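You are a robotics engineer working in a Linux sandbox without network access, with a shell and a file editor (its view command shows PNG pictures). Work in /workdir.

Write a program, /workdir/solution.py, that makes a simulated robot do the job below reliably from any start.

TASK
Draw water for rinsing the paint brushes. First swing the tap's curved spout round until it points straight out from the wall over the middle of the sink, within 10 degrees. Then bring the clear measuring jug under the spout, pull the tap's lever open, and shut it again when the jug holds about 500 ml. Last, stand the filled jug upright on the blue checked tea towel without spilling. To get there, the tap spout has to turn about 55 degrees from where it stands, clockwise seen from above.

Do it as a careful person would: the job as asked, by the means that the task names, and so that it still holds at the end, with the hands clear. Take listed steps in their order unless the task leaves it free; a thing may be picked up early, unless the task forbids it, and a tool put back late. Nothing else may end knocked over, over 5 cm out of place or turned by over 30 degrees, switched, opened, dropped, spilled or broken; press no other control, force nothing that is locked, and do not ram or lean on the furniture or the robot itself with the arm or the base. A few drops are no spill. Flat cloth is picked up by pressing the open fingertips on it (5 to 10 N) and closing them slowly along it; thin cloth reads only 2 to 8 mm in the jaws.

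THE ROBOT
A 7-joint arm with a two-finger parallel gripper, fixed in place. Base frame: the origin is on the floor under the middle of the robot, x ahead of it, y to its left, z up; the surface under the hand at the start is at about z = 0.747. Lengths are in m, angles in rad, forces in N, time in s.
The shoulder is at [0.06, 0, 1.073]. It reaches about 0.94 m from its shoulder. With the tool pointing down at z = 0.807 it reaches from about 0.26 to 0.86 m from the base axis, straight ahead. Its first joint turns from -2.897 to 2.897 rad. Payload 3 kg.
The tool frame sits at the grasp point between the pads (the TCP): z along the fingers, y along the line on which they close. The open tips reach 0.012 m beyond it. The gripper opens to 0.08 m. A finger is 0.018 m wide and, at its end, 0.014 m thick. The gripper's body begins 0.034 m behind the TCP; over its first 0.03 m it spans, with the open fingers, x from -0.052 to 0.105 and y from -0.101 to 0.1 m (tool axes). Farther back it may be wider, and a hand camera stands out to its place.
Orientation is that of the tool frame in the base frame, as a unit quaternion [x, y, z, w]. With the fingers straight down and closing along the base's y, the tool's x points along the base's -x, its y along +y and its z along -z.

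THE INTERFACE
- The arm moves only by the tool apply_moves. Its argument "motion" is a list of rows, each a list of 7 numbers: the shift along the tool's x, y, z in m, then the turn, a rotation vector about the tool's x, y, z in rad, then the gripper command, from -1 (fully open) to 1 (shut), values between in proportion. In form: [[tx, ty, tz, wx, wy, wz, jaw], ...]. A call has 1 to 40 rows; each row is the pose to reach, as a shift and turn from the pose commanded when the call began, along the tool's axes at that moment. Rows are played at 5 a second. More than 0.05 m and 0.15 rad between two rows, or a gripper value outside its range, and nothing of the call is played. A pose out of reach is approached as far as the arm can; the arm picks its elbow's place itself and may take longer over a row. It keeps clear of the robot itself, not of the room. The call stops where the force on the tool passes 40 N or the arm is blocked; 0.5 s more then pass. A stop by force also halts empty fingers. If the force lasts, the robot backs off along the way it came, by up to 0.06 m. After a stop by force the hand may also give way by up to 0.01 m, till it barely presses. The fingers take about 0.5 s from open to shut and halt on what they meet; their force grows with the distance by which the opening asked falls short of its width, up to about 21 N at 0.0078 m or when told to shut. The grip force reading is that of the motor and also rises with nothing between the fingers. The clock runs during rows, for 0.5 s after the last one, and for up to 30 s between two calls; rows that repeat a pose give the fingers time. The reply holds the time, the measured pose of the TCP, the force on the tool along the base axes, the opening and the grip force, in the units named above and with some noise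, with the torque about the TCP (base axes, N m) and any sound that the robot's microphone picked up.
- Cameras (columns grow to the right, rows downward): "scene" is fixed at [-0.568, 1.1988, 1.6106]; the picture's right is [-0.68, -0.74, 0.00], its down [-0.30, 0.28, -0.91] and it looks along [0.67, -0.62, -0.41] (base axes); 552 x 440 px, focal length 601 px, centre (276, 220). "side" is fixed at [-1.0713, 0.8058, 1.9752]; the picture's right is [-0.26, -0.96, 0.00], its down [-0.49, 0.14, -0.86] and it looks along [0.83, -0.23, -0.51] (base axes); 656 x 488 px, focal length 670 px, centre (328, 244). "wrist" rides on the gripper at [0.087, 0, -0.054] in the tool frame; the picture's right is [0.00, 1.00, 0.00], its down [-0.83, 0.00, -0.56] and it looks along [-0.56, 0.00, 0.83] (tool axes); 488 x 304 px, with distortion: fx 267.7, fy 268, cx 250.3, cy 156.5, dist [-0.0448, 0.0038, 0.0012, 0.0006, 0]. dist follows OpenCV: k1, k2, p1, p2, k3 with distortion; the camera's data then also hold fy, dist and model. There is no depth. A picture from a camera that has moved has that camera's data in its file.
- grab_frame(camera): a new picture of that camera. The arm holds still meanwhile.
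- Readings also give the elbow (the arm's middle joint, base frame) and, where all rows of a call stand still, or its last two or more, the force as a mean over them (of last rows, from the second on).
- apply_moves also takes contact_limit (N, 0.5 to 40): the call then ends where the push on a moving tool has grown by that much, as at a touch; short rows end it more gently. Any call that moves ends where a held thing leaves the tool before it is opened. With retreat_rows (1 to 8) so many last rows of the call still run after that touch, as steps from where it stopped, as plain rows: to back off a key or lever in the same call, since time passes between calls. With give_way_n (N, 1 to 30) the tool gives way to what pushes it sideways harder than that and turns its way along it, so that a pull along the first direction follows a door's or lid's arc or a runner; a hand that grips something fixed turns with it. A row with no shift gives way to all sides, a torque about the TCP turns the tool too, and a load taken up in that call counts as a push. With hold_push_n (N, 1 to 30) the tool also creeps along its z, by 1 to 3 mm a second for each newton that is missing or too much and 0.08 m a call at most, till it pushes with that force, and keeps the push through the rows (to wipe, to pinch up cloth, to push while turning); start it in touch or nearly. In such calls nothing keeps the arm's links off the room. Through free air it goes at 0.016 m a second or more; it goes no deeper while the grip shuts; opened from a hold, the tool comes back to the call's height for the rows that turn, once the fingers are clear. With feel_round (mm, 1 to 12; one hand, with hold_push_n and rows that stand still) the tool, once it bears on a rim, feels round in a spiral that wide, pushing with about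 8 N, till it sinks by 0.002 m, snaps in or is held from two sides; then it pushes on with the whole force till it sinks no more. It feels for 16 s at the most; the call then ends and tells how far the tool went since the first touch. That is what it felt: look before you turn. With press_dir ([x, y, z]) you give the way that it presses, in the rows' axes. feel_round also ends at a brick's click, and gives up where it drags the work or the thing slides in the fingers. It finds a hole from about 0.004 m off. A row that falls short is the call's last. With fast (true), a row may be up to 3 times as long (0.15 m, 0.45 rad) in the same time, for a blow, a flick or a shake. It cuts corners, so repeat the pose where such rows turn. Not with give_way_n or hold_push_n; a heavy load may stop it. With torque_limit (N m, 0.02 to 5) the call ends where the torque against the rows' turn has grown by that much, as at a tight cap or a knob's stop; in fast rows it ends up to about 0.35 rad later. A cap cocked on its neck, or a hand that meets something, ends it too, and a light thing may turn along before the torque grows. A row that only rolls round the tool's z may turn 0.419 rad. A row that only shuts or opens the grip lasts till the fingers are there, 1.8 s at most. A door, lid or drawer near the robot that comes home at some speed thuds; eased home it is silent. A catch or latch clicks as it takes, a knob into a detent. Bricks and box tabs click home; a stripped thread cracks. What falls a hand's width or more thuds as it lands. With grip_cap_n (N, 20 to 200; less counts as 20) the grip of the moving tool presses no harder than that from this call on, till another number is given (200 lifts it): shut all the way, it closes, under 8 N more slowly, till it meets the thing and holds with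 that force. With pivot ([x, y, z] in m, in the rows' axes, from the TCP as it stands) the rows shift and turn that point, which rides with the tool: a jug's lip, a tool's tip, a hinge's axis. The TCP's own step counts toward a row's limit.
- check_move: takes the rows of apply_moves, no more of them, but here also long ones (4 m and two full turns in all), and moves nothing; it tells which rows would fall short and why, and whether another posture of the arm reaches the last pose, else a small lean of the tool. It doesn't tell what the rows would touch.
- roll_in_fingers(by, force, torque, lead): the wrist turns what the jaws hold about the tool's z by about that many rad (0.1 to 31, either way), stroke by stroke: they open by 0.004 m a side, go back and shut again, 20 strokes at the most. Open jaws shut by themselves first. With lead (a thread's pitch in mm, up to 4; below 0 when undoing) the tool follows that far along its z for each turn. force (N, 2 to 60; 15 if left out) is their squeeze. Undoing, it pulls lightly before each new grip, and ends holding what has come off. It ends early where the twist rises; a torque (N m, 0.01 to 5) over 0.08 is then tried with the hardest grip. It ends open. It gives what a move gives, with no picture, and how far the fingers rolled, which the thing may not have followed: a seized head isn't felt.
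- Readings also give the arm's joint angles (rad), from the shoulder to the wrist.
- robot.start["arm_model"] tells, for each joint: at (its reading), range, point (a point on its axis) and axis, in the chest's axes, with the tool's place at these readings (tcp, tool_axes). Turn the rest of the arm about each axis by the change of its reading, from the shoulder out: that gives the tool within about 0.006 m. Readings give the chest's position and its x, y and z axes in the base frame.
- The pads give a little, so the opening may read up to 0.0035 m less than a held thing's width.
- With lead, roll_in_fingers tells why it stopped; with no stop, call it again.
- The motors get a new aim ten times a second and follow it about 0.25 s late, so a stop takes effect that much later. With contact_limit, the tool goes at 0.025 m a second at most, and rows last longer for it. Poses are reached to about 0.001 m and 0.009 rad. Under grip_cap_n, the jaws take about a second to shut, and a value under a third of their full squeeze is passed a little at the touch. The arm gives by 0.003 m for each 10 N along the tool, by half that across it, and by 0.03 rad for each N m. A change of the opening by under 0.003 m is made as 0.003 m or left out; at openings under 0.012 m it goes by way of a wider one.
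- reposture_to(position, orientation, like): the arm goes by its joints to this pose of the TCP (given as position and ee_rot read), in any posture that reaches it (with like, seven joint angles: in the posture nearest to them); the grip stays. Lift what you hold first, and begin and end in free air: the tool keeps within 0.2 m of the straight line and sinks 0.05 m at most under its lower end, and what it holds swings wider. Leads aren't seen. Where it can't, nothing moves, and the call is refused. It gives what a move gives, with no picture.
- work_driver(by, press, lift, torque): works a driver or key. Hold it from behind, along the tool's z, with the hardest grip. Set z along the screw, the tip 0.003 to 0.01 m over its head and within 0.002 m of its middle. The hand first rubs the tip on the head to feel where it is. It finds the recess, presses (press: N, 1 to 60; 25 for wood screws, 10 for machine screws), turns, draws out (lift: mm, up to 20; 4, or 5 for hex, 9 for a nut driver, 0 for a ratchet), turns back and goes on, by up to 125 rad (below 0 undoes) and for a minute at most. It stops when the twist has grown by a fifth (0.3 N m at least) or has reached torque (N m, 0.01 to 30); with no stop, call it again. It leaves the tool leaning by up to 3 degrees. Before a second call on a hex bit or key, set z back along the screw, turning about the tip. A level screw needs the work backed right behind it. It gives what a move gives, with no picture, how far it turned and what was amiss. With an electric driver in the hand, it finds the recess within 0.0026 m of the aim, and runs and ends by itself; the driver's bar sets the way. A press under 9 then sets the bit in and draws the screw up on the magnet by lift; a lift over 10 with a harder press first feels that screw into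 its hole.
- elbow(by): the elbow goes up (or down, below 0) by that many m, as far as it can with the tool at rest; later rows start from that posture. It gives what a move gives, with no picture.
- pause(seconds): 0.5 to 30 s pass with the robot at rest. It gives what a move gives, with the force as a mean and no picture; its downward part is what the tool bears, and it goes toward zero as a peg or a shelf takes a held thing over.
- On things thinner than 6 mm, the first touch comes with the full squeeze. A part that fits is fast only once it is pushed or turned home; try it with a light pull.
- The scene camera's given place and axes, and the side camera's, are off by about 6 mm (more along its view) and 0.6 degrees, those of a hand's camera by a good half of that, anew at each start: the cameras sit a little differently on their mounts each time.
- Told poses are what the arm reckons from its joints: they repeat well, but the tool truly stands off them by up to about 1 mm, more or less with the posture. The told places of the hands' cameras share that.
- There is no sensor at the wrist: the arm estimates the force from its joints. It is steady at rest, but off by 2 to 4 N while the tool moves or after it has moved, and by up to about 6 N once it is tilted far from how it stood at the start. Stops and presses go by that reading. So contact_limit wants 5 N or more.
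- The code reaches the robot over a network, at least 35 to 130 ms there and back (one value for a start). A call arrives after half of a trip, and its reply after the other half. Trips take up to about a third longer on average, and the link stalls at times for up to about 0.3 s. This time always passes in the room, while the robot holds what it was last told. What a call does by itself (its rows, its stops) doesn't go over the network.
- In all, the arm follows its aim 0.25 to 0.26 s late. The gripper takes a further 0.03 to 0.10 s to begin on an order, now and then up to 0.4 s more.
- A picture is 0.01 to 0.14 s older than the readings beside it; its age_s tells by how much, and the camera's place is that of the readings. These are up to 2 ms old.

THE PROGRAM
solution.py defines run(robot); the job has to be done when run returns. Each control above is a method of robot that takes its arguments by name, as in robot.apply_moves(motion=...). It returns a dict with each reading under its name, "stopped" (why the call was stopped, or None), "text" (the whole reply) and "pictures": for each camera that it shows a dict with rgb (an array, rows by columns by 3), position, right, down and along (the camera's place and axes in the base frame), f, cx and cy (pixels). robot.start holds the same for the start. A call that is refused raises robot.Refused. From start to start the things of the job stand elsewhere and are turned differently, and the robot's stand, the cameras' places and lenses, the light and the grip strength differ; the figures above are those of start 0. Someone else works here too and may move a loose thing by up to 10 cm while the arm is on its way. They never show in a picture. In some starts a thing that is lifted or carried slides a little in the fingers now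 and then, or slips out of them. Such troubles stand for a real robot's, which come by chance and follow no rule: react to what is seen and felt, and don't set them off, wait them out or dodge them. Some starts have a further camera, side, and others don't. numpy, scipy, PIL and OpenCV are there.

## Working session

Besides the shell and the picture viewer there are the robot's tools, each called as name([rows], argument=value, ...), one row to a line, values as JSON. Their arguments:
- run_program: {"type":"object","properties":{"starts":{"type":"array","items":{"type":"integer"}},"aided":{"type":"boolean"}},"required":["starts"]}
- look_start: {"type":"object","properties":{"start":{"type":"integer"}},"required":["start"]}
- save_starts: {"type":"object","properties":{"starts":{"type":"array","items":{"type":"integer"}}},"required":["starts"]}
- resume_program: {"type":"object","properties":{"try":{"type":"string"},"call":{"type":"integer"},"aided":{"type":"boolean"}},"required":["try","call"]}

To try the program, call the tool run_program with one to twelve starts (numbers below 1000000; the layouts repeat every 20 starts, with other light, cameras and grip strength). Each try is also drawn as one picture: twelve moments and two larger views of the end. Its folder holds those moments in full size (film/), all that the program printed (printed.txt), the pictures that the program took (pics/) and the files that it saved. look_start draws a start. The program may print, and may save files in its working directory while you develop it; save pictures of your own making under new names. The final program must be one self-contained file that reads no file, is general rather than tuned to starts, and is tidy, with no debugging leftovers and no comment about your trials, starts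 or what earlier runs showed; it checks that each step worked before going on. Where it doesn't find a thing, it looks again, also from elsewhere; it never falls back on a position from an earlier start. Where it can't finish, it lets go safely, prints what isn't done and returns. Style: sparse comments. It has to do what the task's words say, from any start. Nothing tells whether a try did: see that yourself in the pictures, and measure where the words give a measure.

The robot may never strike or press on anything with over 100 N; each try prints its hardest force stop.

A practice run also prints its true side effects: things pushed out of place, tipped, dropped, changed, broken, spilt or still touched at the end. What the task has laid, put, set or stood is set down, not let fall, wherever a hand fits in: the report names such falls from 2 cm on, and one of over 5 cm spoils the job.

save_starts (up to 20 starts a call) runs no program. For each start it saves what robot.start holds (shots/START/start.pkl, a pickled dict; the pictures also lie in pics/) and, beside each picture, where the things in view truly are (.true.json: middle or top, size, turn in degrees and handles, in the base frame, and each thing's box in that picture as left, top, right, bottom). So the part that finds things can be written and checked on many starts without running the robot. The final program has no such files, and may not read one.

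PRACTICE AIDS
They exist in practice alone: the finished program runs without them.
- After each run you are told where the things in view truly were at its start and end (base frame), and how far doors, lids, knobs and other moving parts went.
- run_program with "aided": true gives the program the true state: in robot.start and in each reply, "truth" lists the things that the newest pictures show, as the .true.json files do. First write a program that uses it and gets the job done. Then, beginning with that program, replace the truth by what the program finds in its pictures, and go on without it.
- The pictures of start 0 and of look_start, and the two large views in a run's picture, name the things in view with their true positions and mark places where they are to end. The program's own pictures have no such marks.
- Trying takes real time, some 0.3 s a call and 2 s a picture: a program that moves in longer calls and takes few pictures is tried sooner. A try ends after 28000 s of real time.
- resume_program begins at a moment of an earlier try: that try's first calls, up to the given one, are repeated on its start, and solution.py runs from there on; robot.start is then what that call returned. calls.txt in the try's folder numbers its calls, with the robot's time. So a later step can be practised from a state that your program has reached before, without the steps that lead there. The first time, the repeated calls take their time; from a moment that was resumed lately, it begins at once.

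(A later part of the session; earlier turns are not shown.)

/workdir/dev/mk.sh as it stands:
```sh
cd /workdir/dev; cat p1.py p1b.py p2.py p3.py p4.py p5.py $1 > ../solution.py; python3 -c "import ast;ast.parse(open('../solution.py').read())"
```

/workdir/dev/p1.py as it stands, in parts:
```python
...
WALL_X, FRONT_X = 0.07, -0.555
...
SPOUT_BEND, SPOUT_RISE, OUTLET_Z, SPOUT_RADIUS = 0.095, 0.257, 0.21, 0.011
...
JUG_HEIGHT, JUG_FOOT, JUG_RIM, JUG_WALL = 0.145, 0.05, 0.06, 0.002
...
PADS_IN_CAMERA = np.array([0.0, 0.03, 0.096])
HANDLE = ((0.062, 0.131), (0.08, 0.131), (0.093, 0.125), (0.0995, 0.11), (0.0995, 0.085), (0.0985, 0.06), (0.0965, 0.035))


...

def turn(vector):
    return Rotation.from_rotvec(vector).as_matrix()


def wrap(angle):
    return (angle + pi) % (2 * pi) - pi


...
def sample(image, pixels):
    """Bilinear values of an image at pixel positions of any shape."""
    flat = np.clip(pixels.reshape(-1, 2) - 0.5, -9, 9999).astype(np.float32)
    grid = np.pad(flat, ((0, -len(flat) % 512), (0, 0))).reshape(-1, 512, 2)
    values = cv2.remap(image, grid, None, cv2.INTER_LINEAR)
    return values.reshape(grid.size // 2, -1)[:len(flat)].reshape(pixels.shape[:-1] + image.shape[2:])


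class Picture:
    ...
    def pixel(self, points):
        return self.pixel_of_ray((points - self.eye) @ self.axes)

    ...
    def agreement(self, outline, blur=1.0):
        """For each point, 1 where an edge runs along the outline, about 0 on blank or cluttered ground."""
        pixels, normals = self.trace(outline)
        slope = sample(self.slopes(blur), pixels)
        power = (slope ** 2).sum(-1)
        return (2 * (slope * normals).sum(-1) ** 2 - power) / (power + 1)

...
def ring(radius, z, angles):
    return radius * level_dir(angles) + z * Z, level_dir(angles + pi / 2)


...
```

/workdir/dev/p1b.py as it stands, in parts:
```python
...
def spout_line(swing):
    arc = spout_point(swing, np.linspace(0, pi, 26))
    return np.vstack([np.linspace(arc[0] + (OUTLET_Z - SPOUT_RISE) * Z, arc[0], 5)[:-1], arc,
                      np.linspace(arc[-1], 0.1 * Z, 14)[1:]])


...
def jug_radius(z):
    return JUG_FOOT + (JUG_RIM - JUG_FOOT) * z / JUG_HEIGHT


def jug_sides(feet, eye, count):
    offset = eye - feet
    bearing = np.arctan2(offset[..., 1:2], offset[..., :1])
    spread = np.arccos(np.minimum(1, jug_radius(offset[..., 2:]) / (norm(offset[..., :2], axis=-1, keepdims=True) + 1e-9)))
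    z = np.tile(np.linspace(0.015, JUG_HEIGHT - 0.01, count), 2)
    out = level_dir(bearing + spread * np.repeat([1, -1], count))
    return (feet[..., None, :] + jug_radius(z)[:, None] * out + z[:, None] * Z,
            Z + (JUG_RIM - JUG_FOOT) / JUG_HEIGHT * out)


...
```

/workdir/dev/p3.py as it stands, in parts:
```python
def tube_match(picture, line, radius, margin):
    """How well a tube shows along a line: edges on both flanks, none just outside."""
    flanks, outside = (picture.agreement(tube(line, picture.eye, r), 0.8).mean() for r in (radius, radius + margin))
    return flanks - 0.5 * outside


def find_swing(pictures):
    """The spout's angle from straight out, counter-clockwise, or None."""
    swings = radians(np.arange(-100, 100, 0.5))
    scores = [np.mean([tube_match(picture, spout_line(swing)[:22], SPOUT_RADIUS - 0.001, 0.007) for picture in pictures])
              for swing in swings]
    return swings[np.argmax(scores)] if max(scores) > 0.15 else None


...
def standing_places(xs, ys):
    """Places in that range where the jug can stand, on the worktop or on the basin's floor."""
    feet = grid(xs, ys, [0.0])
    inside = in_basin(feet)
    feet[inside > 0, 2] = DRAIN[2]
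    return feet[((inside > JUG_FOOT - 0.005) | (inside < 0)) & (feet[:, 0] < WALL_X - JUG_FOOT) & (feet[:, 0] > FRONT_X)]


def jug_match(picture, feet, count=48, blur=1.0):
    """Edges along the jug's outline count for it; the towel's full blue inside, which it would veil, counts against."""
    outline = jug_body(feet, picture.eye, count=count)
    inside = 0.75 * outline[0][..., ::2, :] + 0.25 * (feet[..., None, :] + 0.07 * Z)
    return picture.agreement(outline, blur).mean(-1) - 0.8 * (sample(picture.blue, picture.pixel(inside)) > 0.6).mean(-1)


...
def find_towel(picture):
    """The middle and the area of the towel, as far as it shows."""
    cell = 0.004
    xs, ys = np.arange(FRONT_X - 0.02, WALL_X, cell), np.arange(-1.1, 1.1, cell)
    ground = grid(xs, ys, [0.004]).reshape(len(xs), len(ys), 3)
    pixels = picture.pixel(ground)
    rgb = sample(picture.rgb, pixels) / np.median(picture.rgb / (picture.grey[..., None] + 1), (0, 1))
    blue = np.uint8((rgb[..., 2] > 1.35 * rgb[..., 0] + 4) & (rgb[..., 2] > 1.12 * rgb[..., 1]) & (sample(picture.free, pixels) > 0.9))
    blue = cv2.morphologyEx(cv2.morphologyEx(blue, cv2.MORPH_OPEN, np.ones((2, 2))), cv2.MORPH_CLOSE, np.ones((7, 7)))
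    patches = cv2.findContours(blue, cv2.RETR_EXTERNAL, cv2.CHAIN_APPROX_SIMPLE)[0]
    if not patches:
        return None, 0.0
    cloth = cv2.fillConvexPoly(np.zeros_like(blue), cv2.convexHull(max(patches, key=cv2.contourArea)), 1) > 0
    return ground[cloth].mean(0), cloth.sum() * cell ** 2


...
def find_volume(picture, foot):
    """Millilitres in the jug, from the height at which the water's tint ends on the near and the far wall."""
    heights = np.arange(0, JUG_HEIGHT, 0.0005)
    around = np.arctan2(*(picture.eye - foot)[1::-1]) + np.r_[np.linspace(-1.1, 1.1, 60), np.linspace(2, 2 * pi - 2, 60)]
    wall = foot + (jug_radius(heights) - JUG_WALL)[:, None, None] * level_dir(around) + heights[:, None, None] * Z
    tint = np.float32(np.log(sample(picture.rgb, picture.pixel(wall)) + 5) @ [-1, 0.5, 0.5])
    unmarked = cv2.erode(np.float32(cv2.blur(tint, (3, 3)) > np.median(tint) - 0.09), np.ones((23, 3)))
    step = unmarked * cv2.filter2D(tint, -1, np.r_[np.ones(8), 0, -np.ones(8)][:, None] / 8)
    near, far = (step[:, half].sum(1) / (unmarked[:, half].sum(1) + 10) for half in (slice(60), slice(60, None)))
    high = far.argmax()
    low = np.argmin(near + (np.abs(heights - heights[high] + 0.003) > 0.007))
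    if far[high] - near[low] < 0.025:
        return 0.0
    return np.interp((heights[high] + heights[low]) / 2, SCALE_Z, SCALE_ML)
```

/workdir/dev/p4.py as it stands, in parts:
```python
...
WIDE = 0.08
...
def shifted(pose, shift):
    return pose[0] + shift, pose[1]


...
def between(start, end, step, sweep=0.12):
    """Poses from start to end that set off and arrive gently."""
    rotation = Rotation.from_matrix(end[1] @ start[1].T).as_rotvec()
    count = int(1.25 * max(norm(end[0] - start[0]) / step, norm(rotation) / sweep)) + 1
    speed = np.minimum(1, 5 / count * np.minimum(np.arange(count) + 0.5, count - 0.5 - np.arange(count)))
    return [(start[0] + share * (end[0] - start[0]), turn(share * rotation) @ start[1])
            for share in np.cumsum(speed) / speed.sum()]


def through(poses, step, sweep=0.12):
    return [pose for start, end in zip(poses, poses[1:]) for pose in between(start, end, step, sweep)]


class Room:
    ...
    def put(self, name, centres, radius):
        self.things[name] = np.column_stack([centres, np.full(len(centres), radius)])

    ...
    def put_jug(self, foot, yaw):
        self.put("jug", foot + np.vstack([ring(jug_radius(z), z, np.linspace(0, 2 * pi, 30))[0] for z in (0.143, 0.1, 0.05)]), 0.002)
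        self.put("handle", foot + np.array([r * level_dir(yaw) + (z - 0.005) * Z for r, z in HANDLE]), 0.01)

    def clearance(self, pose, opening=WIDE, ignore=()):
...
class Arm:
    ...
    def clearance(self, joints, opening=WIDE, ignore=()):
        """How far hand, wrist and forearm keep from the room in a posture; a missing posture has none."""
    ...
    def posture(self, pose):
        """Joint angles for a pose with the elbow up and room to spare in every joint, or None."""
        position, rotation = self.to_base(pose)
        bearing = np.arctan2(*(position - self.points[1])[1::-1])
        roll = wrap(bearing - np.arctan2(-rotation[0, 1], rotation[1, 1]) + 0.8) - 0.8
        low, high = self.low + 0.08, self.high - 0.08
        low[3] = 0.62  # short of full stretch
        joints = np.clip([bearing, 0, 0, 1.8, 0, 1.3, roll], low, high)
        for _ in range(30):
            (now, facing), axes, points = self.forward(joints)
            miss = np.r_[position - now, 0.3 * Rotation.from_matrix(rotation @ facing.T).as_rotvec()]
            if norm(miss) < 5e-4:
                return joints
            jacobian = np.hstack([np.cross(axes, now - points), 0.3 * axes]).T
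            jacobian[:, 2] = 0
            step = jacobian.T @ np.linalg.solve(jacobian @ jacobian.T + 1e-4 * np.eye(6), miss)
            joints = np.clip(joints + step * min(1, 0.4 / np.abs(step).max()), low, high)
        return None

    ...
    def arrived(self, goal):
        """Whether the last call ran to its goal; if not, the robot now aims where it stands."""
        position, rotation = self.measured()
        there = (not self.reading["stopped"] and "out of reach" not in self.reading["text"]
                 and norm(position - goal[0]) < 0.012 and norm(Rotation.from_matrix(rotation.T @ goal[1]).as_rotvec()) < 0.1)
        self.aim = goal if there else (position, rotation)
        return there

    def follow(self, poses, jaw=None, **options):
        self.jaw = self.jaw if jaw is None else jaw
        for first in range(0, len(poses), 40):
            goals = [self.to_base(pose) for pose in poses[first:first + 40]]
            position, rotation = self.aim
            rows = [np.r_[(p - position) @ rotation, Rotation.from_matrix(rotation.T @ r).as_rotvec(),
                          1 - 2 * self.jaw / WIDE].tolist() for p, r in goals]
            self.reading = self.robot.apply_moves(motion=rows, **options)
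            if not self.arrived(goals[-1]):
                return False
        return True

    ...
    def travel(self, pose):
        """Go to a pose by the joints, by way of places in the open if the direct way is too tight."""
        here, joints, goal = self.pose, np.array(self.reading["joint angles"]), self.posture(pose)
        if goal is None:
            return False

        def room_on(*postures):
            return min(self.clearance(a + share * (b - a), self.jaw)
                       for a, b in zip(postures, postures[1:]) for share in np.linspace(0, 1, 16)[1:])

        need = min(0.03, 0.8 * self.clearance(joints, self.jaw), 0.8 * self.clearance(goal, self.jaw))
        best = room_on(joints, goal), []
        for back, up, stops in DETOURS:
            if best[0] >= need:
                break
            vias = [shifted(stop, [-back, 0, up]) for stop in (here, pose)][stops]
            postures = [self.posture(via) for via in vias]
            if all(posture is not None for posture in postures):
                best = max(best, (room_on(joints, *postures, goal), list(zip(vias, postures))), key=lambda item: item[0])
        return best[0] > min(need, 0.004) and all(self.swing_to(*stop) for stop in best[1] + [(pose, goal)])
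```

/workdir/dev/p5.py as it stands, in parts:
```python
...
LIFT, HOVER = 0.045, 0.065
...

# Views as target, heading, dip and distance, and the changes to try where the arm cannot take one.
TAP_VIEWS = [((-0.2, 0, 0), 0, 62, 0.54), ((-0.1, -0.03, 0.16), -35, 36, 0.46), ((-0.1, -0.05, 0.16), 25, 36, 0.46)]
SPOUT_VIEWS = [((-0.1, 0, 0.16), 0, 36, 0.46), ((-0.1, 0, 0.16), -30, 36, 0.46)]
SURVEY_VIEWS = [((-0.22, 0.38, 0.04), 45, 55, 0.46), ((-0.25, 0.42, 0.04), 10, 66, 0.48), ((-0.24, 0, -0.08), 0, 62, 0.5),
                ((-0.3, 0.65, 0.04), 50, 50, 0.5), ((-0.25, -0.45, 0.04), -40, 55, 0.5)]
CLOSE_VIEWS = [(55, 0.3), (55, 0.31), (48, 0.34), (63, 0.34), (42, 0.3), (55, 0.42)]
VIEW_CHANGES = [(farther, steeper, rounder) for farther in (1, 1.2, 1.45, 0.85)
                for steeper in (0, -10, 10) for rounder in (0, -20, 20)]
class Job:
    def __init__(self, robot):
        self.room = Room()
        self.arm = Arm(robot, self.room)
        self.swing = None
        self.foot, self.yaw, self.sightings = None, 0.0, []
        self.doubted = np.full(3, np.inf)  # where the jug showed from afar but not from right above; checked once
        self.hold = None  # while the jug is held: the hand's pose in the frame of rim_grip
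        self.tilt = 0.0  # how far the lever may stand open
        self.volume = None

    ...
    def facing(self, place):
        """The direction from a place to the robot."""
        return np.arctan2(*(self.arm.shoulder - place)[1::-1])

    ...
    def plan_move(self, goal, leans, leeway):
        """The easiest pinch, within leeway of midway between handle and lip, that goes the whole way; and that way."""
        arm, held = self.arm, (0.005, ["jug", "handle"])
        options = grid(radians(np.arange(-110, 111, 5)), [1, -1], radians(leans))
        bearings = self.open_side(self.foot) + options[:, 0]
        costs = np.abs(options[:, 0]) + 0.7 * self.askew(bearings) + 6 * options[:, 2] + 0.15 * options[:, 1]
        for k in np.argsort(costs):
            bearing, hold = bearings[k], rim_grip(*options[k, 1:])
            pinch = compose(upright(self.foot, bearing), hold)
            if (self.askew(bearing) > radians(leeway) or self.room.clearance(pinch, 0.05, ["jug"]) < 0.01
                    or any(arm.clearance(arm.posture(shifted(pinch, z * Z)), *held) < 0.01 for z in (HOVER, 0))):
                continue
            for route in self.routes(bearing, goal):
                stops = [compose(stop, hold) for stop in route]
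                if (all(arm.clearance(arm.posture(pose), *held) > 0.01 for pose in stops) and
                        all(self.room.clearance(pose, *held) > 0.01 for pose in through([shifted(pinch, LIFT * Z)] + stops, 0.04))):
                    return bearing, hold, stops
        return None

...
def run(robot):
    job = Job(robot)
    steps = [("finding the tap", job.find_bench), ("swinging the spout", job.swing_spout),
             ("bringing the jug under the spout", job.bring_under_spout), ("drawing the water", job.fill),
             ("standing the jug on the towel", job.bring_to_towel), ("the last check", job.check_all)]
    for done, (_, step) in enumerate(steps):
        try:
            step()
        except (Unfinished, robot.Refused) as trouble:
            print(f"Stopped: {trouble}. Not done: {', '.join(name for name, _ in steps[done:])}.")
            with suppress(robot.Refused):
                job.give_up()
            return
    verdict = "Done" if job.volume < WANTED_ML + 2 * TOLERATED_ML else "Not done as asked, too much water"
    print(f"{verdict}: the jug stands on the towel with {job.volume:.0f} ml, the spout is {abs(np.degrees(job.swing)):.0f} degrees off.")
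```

```bash
cd /workdir/dev; mkdir -p old/b; cp p*.py old/b/; python3 - <<'EOF'
files={f:open(f).read() for f in ['p1.py','p1b.py','p2.py','p3.py','p4.py','p5.py']}
def rep(a,b,n=1):
    c=sum(s.count(a) for s in files.values()); assert c==n,(a,c)
    for f in files: files[f]=files[f].replace(a,b)
rep("(0.0995, 0.085), (0.0985, 0.06), (0.0965, 0.035))","(0.0995, 0.085),\n          (0.0985, 0.06), (0.0965, 0.035))")
rep('''def turn(vector):''','''def bearing_of(vector):
    return np.arctan2(vector[..., 1], vector[..., 0])


def turn(vector):''')
rep('''    return Rotation.from_rotvec(vector).as_matrix()
''','''    return Rotation.from_rotvec(vector).as_matrix()


def turn_vector(rotation):
    return Rotation.from_matrix(rotation).as_rotvec()
''')
rep('''    bearing = np.arctan2(offset[..., 1:2], offset[..., :1])
    spread = np.arccos(np.minimum(1, jug_radius(offset[..., 2:]) / (norm(offset[..., :2], axis=-1, keepdims=True) + 1e-9)))
''','''    bearing, distance = bearing_of(offset)[..., None], norm(offset[..., :2], axis=-1, keepdims=True)
    spread = np.arccos(np.minimum(1, jug_radius(offset[..., 2:]) / (distance + 1e-9)))
''')
rep('''    scores = [np.mean([tube_match(picture, spout_line(swing)[:22], SPOUT_RADIUS - 0.001, 0.007) for picture in pictures])
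              for swing in swings]
''','''    scores = np.mean([[tube_match(picture, spout_line(swing)[:22], SPOUT_RADIUS - 0.001, 0.007) for swing in swings]
                      for picture in pictures], 0)
''')
rep('''    return feet[((inside > JUG_FOOT - 0.005) | (inside < 0)) & (feet[:, 0] < WALL_X - JUG_FOOT) & (feet[:, 0] > FRONT_X)]
''','''    on_bench = (feet[:, 0] > FRONT_X) & (feet[:, 0] < WALL_X - JUG_FOOT)
    return feet[on_bench & ((inside > JUG_FOOT - 0.005) | (inside < 0))]
''')
rep('''    return picture.agreement(outline, blur).mean(-1) - 0.8 * (sample(picture.blue, picture.pixel(inside)) > 0.6).mean(-1)
''','''    bare_towel = sample(picture.blue, picture.pixel(inside)) > 0.6
    return picture.agreement(outline, blur).mean(-1) - 0.8 * bare_towel.mean(-1)
''')
rep('''    blue = np.uint8((rgb[..., 2] > 1.35 * rgb[..., 0] + 4) & (rgb[..., 2] > 1.12 * rgb[..., 1]) & (sample(picture.free, pixels) > 0.9))
''','''    blue = (rgb[..., 2] > 1.35 * rgb[..., 0] + 4) & (rgb[..., 2] > 1.12 * rgb[..., 1])
    blue = np.uint8(blue & (sample(picture.free, pixels) > 0.9))
''')
rep("np.arctan2(*(picture.eye - foot)[1::-1])","bearing_of(picture.eye - foot)")
rep("np.arctan2(*(position - self.points[1])[1::-1])","bearing_of(position - self.points[1])")
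rep("np.arctan2(*(self.arm.shoulder - place)[1::-1])","bearing_of(self.arm.shoulder - place)")
rep('''        self.put("jug", foot + np.vstack([ring(jug_radius(z), z, np.linspace(0, 2 * pi, 30))[0] for z in (0.143, 0.1, 0.05)]), 0.002)
''','''        hoops = [ring(jug_radius(z), z, np.linspace(0, 2 * pi, 30))[0] for z in (0.143, 0.1, 0.05)]
        self.put("jug", foot + np.vstack(hoops), 0.002)
''')
rep("norm(Rotation.from_matrix(rotation.T @ goal[1]).as_rotvec())","norm(turn_vector(rotation.T @ goal[1]))")
rep("Rotation.from_matrix(end[1] @ start[1].T).as_rotvec()","turn_vector(end[1] @ start[1].T)")
rep("Rotation.from_matrix(rotation @ facing.T).as_rotvec()","turn_vector(rotation @ facing.T)")
rep('''            rows = [np.r_[(p - position) @ rotation, Rotation.from_matrix(rotation.T @ r).as_rotvec(),
                          1 - 2 * self.jaw / WIDE].tolist() for p, r in goals]
''','''            rows = [np.r_[(p - position) @ rotation, turn_vector(rotation.T @ r), 1 - 2 * self.jaw / WIDE].tolist()
                    for p, r in goals]
''')
rep('''                best = max(best, (room_on(joints, *postures, goal), list(zip(vias, postures))), key=lambda item: item[0])
''','''                detour = room_on(joints, *postures, goal), list(zip(vias, postures))
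                best = max(best, detour, key=lambda item: item[0])
''')
rep('''SURVEY_VIEWS = [((-0.22, 0.38, 0.04), 45, 55, 0.46), ((-0.25, 0.42, 0.04), 10, 66, 0.48), ((-0.24, 0, -0.08), 0, 62, 0.5),
                ((-0.3, 0.65, 0.04), 50, 50, 0.5), ((-0.25, -0.45, 0.04), -40, 55, 0.5)]
''','''SURVEY_VIEWS = [((-0.22, 0.38, 0.04), 45, 55, 0.46), ((-0.25, 0.42, 0.04), 10, 66, 0.48),
                ((-0.24, 0, -0.08), 0, 62, 0.5), ((-0.3, 0.65, 0.04), 50, 50, 0.5),
                ((-0.25, -0.45, 0.04), -40, 55, 0.5)]
''')
rep('''                if (all(arm.clearance(arm.posture(pose), *held) > 0.01 for pose in stops) and
                        all(self.room.clearance(pose, *held) > 0.01 for pose in through([shifted(pinch, LIFT * Z)] + stops, 0.04))):
''','''                way = through([shifted(pinch, LIFT * Z)] + stops, 0.04)
                if (all(arm.clearance(arm.posture(pose), *held) > 0.01 for pose in stops)
                        and all(self.room.clearance(pose, *held) > 0.01 for pose in way)):
''')
rep('''    print(f"{verdict}: the jug stands on the towel with {job.volume:.0f} ml, the spout is {abs(np.degrees(job.swing)):.0f} degrees off.")
''','''    print(f"{verdict}: the jug stands on the towel with {job.volume:.0f} ml, "
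          f"the spout is {abs(np.degrees(job.swing)):.0f} degrees off straight.")
''')
rep("# Views as target, heading, dip and distance, and the changes to try where the arm cannot take one.","# Views as target, heading, dip and distance (close ones: dip and distance), and changes for a view out of reach.")
rep("  # where the jug showed from afar but not from right above; checked once","  # where the jug was missed from right above; a second sighting settles it")
for f,s in files.items(): open(f,'w').write(s)
EOF
sh mk.sh; cd ..; awk 'length>120 {print FNR": "length": "$0}' solution.py; sed -n '760,1190p' solution.py
```

```text
                detour = room_on(joints, *postures, goal), list(zip(vias, postures))
                best = max(best, detour, key=lambda item: item[0])
        return best[0] > min(need, 0.004) and all(self.swing_to(*stop) for stop in best[1] + [(pose, goal)])


# ---------------------------------------------------------------- the job

WANTED_ML, TOLERATED_ML = 500, 30
LIFT, HOVER = 0.045, 0.065
TOWEL_AREA = 0.33 * 0.23
FULL_TILT, GENTLE_TILT, LEVER_PLAY = radians(28), radians(7), radians(2)
GENTLE_FLOW = 17.0  # ml per second, at most
WAY_TO_LEVER, SHUTTING_TIME = 5.0, 2.4  # seconds
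SPOUT_ASIDE = radians(55)
WATCH = viewpoint(DRAIN + 0.07 * Z, 45, 34, 0.25)
BESIDE_TAP = np.array([-0.17, -0.17, 0.12]), hand(LEVER_HEADING, radians(60))

# Views as target, heading, dip and distance (close ones: dip and distance), and changes for a view out of reach.
TAP_VIEWS = [((-0.2, 0, 0), 0, 62, 0.54), ((-0.1, -0.03, 0.16), -35, 36, 0.46), ((-0.1, -0.05, 0.16), 25, 36, 0.46)]
SPOUT_VIEWS = [((-0.1, 0, 0.16), 0, 36, 0.46), ((-0.1, 0, 0.16), -30, 36, 0.46)]
SURVEY_VIEWS = [((-0.22, 0.38, 0.04), 45, 55, 0.46), ((-0.25, 0.42, 0.04), 10, 66, 0.48),
                ((-0.24, 0, -0.08), 0, 62, 0.5), ((-0.3, 0.65, 0.04), 50, 50, 0.5),
                ((-0.25, -0.45, 0.04), -40, 55, 0.5)]
CLOSE_VIEWS = [(55, 0.3), (55, 0.31), (48, 0.34), (63, 0.34), (42, 0.3), (55, 0.42)]
VIEW_CHANGES = [(farther, steeper, rounder) for farther in (1, 1.2, 1.45, 0.85)
                for steeper in (0, -10, 10) for rounder in (0, -20, 20)]


class Job:
    def __init__(self, robot):
        self.room = Room()
        self.arm = Arm(robot, self.room)
        self.swing = None
        self.foot, self.yaw, self.sightings = None, 0.0, []
        self.doubted = np.full(3, np.inf)  # where the jug was missed from right above; a second sighting settles it
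        self.hold = None  # while the jug is held: the hand's pose in the frame of rim_grip
        self.tilt = 0.0  # how far the lever may stand open
        self.volume = None

    def go_and_shoot(self, target, heading, dip, distance):
        """A shot of a place, from the nearest viewpoint that the arm can take."""
        for farther, steeper, rounder in VIEW_CHANGES:
            pose = viewpoint(np.array(target), heading + rounder, dip + steeper, distance * farther)
            if self.arm.clearance(self.arm.posture(pose)) > 0.02 and self.arm.travel(pose):
                return self.arm.shoot()
        raise Unfinished("the arm cannot get to a place to look from")

    def view(self, *view):
        return self.arm.develop(self.go_and_shoot(*view))

    def view_of(self, place, dip, distance):
        return self.view(place, np.degrees(wrap(self.facing(place) + pi)), dip, distance)

    def facing(self, place):
        """The direction from a place to the robot."""
        return bearing_of(self.arm.shoulder - place)

    # The sink and the spout

    def find_bench(self):
        arm = self.arm
        self.room.put_spout(*radians(np.arange(-90, 91, 15)))
        for bearing in (None, 0.0, 0.7, -0.7, 1.4):
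            arm.origin, arm.basis = np.zeros(3), np.eye(3)
            if bearing is not None:
                pose = 0.45 * level_dir(bearing) + (WORKTOP_HEIGHT + 0.45) * Z, hand(bearing)
                arm.swing_to(pose, arm.posture(pose))
            shot = arm.shoot()
            arm.mount = find_mount_error(*shot) or arm.mount
            score, origin, yaw = search_sink([arm.develop(shot), arm.look("scene")])
            arm.correct(origin, yaw)
            if score > 0.35 and self.measure_tap():
                return
        raise Unfinished("the sink and its tap were not found")

    def measure_tap(self):
        arm = self.arm
        shots = [self.go_and_shoot(*view) for view in TAP_VIEWS]
        *correction, match = fit_bench([arm.develop(shot) for shot in shots])
        if match < 0.35:
            return False
        arm.correct(*correction)
        pictures = [arm.develop(shot) for shot in shots]
        swing = find_swing(pictures[1:])
        if swing is None:
            return False
        arm.correct(*fit_bench(pictures, swing)[:3])
        self.swing = swing
        self.room.put_spout(swing)
        return True

    def see_spout(self):
        for view in SPOUT_VIEWS + TAP_VIEWS[1:]:
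            swing = find_swing([self.view(*view)])
            if swing is not None:
                self.swing = swing
                self.room.put_spout(swing)
                return
        raise Unfinished("the spout was lost from sight")

    def swing_spout(self, goal=0.0):
        arm = self.arm
        for _ in range(4):
            if abs(self.swing - goal) < radians(4):
                return
            swings = np.linspace(self.swing, goal, int(abs(self.swing - goal) / 0.06) + 3)
            arc = [spout_grip(swing) for swing in swings]
            if not arm.travel(backed(arc[0], 0.07)):
                break
            if arm.move(arc[0], step=0.02, contact_limit=9):
                arm.set_jaw(0)
                if arm.opening > SPOUT_RADIUS:
                    arm.follow(arc)
            arm.set_jaw(WIDE)
            arm.move(backed(arm.pose, 0.08))
            self.room.put_spout(*swings[::2])
            self.see_spout()
        if abs(self.swing - goal) > radians(8):
            raise Unfinished("the spout could not be swung")

    def check_spout(self):
        self.see_spout()
        self.swing_spout()

    # Finding the loose things

    def see_jug(self, picture, near, radius=0.13):
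        """Take the jug's place from a picture; a weaker match will do right where it is expected."""
        foot, match = find_jug(picture, near, radius)
        if match < 0.35:
            foot, match = find_jug(picture, near, 0.012)
            if match < 0.21:
                return False
        self.sightings = (self.sightings[-2:] if norm(foot - near) < 0.02 else []) + [picture]
        self.yaw = find_handle(self.sightings, foot)
        self.foot = fit_jug(picture, foot, self.yaw)
        self.room.put_jug(self.foot, self.yaw)
        return True

    def survey(self):
        """Look over the bench for the jug, and for the tall bottle that the arm must miss."""
        pictures, best = [], (None, 0.25)
        for view in SURVEY_VIEWS:
            pictures.append(self.view(*view))
            best = max(best, find_jug(pictures[-1]), key=lambda item: item[1])
            bottle = find_bottle(pictures[-2:])
            if bottle is not None:
                self.room.put("bottle", bottle + np.linspace(0.03, 0.23, 8)[:, None] * Z, 0.06)
            if best[1] > 0.42 and len(pictures) > 1:
                break
        self.foot, self.sightings = best[0], []
        if self.foot is not None:
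            for picture in pictures:
                self.see_jug(picture, best[0], 0.006)

    def locate_jug(self):
        """Look closely where the jug was last, and all round if it is not there."""
        for dip, distance in CLOSE_VIEWS:
            last = self.foot
            if last is None or not self.see_jug(self.view_of(last + 0.07 * Z, dip, distance), last):
                self.survey()
            elif norm(self.foot - last) < 0.04:
                return
        raise Unfinished("the jug was not found standing")

    def locate_towel(self):
        """The towel's middle, from a picture that shows nearly all of it."""
        best = (None, 0.0)
        for view in SURVEY_VIEWS:
            seen = find_towel(self.view(*view))
            if 0.005 < seen[1] < 0.9 * TOWEL_AREA:
                seen = find_towel(self.view_of(seen[0], 58, 0.5))
            best = max(best, seen, key=lambda item: item[1])
            if best[1] > 0.8 * TOWEL_AREA:
                break
        if best[1] < 0.4 * TOWEL_AREA:
            raise Unfinished("the towel was not found")
        return best[0]

    # Carrying the jug

    def routes(self, bearing, goal):
        """Ways for the lifted jug to just above the goal: low, and round the spout and the basin's edge."""
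        def way_out(side):
            return [upright([-0.222, 0.03 * side, DRAIN[2] + 0.07], pi), upright([-0.252, 0.09 * side, LIFT], pi),
                    upright([-0.257, 0.25 * side, LIFT], pi)]

        foot, end = self.foot, upright(goal + LIFT * Z, self.open_side(goal))
        if in_basin(foot) > 0 > in_basin(goal):
            return [way_out(np.sign(goal[1])) + [end]]
        if in_basin(goal) > 0 > in_basin(foot):
            off_wall = [upright([-0.13, foot[1], LIFT], bearing)] if foot[0] > -0.12 else []
            return [off_wall + way_out(np.sign(foot[1]))[::-1] + [end]]
        return [[end], [upright(end[0], bearing)]]

    def open_side(self, place):
        return pi if in_basin(place) > 0 else self.facing(place)

    def plan_move(self, goal, leans, leeway):
        """The easiest pinch, within leeway of midway between handle and lip, that goes the whole way; and that way."""
        arm, held = self.arm, (0.005, ["jug", "handle"])
        options = grid(radians(np.arange(-110, 111, 5)), [1, -1], radians(leans))
        bearings = self.open_side(self.foot) + options[:, 0]
        costs = np.abs(options[:, 0]) + 0.7 * self.askew(bearings) + 6 * options[:, 2] + 0.15 * options[:, 1]
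        for k in np.argsort(costs):
            bearing, hold = bearings[k], rim_grip(*options[k, 1:])
            pinch = compose(upright(self.foot, bearing), hold)
            if (self.askew(bearing) > radians(leeway) or self.room.clearance(pinch, 0.05, ["jug"]) < 0.01
                    or any(arm.clearance(arm.posture(shifted(pinch, z * Z)), *held) < 0.01 for z in (HOVER, 0))):
                continue
            for route in self.routes(bearing, goal):
                stops = [compose(stop, hold) for stop in route]
                way = through([shifted(pinch, LIFT * Z)] + stops, 0.04)
                if (all(arm.clearance(arm.posture(pose), *held) > 0.01 for pose in stops)
                        and all(self.room.clearance(pose, *held) > 0.01 for pose in way)):
                    return bearing, hold, stops
        return None

    def askew(self, bearing):
        return np.abs(np.abs(wrap(bearing - self.yaw)) - pi / 2)

    def take_jug(self, bearing, hold):
        """Pinch the jug's wall; False if it has to be looked for again."""
        arm, planned = self.arm, self.foot
        if not arm.travel(compose(upright(planned + HOVER * Z, bearing), hold)):
            return False
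        if not self.see_jug(arm.look(), planned) and norm(planned - self.doubted) > 0.012:
            self.doubted = planned
            return False
        if norm(self.foot - planned) > 0.02 or self.askew(bearing) > radians(64):
            return False
        pinch = compose(upright(self.foot, bearing), hold)
        arm.move(shifted(pinch, (HOVER - 0.01) * Z), jaw=0.05)
        if arm.move(pinch, step=0.02, contact_limit=7):
            arm.set_jaw(0, 5)
            if self.holding:
                self.hold, self.sightings = hold, []
                return True
        self.let_go()
        return False

    @property
    def holding(self):
        return 0.0015 < self.arm.opening < 0.012

    @property
    def held_pose(self):
        return compose(self.arm.pose, inverse(self.hold))

    def carry(self, stops):
        """Lift the jug and take it through the stops; where the way is blocked, take it back."""
        poses = [shifted(self.arm.pose, LIFT * Z)] + stops
        for passed, pose in enumerate(poses):
            arrived = self.arm.move(pose, step=0.025, sweep=0.08)
            if not arrived:
                self.arm.set_jaw(0)
                if self.holding:
                    self.arm.move(*poses[:passed][::-1], step=0.025, sweep=0.08)
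            if not (arrived and self.holding):
                return

    def set_down(self):
        """Lower the jug until it bears on what lies under it, and let go."""
        ground = DRAIN[2] if in_basin(self.held_pose[0]) > 0 else 0.0
        for limit in (5, 7, 10):
            height = self.held_pose[0][2] - ground
            if not self.holding or height < 0.004:
                break
            self.arm.move(shifted(self.arm.pose, -(height + 0.02) * Z), step=0.004, contact_limit=limit)
        if not self.holding:
            self.volume = None
        self.foot, self.hold = np.r_[self.held_pose[0][:2], ground], None
        self.let_go()

    def let_go(self):
        arm = self.arm
        if arm.opening > 0.0015:
            arm.set_jaw(0.045, 4)
        arm.move(shifted(arm.pose, (HOVER - 0.01) * Z), step=0.02)
        arm.set_jaw(WIDE, 1)

    def bring_jug(self, find_place, tolerance):
        """Stand the jug on a place, looking for both anew before and after every attempt."""
        for _ in range(10):
            goal = find_place()
            self.locate_jug()
            if norm((self.foot - goal)[:2]) < tolerance:
                return
            # Where no upright pinch goes the whole way, a leaning one first fetches the jug to an easier place.
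            easier = DRAIN if in_basin(self.foot) > 0 else np.array([-0.2, 0.37 * np.sign(self.foot[1]), 0])
            plan = self.plan_move(goal, [0, 10], 48) or self.plan_move(easier, [0, 10, 20, 28, 35], 58)
            if plan is not None:
                if self.take_jug(*plan[:2]):
                    self.carry(plan[2])
                    self.set_down()
            elif in_basin(self.foot) > 0 and abs(self.swing) < SPOUT_ASIDE / 2:
                self.swing_spout(SPOUT_ASIDE)
            else:
                raise Unfinished("the jug stands where the hand cannot take it")
        raise Unfinished("the jug could not be brought to its place")

    def bring_under_spout(self):
        self.bring_jug(lambda: DRAIN, 0.015)
        self.check_spout()

    def bring_to_towel(self):
        def find_place():
            if self.volume is None:  # a jug that slipped out may have lost water
                self.fill()
            return self.locate_towel()

        self.bring_jug(find_place, 0.04)

    # The water

    def work_lever(self, *stages):
        """Grip the lever, take it through each stage (a tilt to go to, seconds to stay) and let go."""
        arm, last = self.arm, 0.0
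        arm.move(BESIDE_TAP, backed(lever_grip(0), 0.05), jaw=0.04)
        shift = find_lever(arm.look())
        arm.correct(shift, 0.0)
        self.foot = self.foot - shift
        worked = arm.move(lever_grip(0), step=0.02, contact_limit=9)
        if worked:
            arm.set_jaw(0)
            worked = arm.opening > LEVER_RADIUS
        for tilt, seconds in stages:
            if not worked:
                break
            way = np.linspace(last, tilt, int(abs(tilt - last) / 0.09) + 2)[1:]
            worked = arm.follow([lever_grip(angle) for angle in [*way] + [tilt] * int(5 * seconds)])
            self.tilt, last = tilt if worked else max(tilt, last), tilt
        arm.set_jaw(0.04, 2)
        arm.move(backed(arm.pose, 0.04))
        return worked

    def shut_lever(self, when=0.0):
        """Push the lever home with the fingertips, setting off from just before it at the given time."""
        arm = self.arm
        arm.move(BESIDE_TAP, lever_push(max(self.tilt, GENTLE_TILT) + 0.15), jaw=0)
        if when - arm.clock > 0.3:
            arm.wait(when - arm.clock)
        arm.move(lever_push(0.02), step=0.005, contact_limit=20)
        for _ in range(4):
            before = arm.pose[0]
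            arm.move(lever_push(-0.12), step=0.0015, contact_limit=14)
            if norm(arm.pose[0] - before) < 0.0015:
                break
        self.tilt = 0.0
        arm.move(shifted(arm.pose, -0.04 * X), BESIDE_TAP)
        arm.move(WATCH, jaw=WIDE)

    def watch_level(self):
        """Follow the rising water; the time at which to shut the tap."""
        arm, times, volumes, due = self.arm, [], [], np.inf
        arm.move(BESIDE_TAP, WATCH, jaw=WIDE)
        while arm.clock < due - WAY_TO_LEVER:
            picture = arm.look()
            if find_jug(picture, self.foot, 0.006)[1] < 0.28:
                return 0.0
            times.append(arm.clock)
            volumes.append(find_volume(picture, self.foot))
            if len(times) > 4:
                rate, offset = theilslopes(volumes, times, method="joint")[:2]
                if rate < 2:
                    return 0.0
                due = (WANTED_ML - offset) / rate - SHUTTING_TIME
            arm.wait(0.5)
        return due

    def settled_volume(self):
        """The millilitres in the jug once they no longer rise; None if it is not under the spout."""
        arm = self.arm
        if not arm.travel(WATCH):
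            raise Unfinished("the arm cannot get to where the jug's scale shows")
        for _ in range(3):
            volumes = []
            for seconds in (1, 5):
                arm.wait(seconds)
                picture = arm.look()
                if not self.see_jug(picture, self.foot) or norm((self.foot - DRAIN)[:2]) > 0.025:
                    return None
                volumes.append(find_volume(picture, self.foot))
            if volumes[1] < volumes[0] + 15:
                return volumes[1]
            self.shut_lever()
        raise Unfinished("the tap could not be shut")

    def fill(self):
        """Watch the jug fill; what is missing from a part-filled jug is added in short timed pulls."""
        for _ in range(10):
            volume = self.settled_volume()
            if volume is None:
                self.bring_under_spout()
                continue
            self.volume, missing = volume, WANTED_ML - volume
            if missing < TOLERATED_ML:
                return
            if missing > 400:
                worked = self.work_lever((FULL_TILT, 0), (GENTLE_TILT, 0.2))
                self.shut_lever(self.watch_level() if worked else 0.0)
            else:
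                worked = self.work_lever((GENTLE_TILT + LEVER_PLAY, min(missing, 220) / GENTLE_FLOW - 0.8), (0.0, 0))
                self.shut_lever()
            if not worked:
                self.measure_tap()
        raise Unfinished("the jug could not be filled")

    # The end

    def check_all(self):
        self.check_spout()
        self.bring_to_towel()

    def give_up(self):
        if self.hold is not None:
            self.set_down()
        if self.tilt:
            self.shut_lever()
        self.arm.set_jaw(WIDE)


def run(robot):
    job = Job(robot)
    steps = [("finding the tap", job.find_bench), ("swinging the spout", job.swing_spout),
             ("bringing the jug under the spout", job.bring_under_spout), ("drawing the water", job.fill),
             ("standing the jug on the towel", job.bring_to_towel), ("the last check", job.check_all)]
    for done, (_, step) in enumerate(steps):
        try:
            step()
        except (Unfinished, robot.Refused) as trouble:
```

```bash
cd /workdir; grep -n -i "truth\|pickle\|open(\|inject\|trial" solution.py; cp solution.py dev/final_v1.py; md5sum solution.py
```

```text
4d5696cde3b058919a4c173d9a1a8519  solution.py
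```

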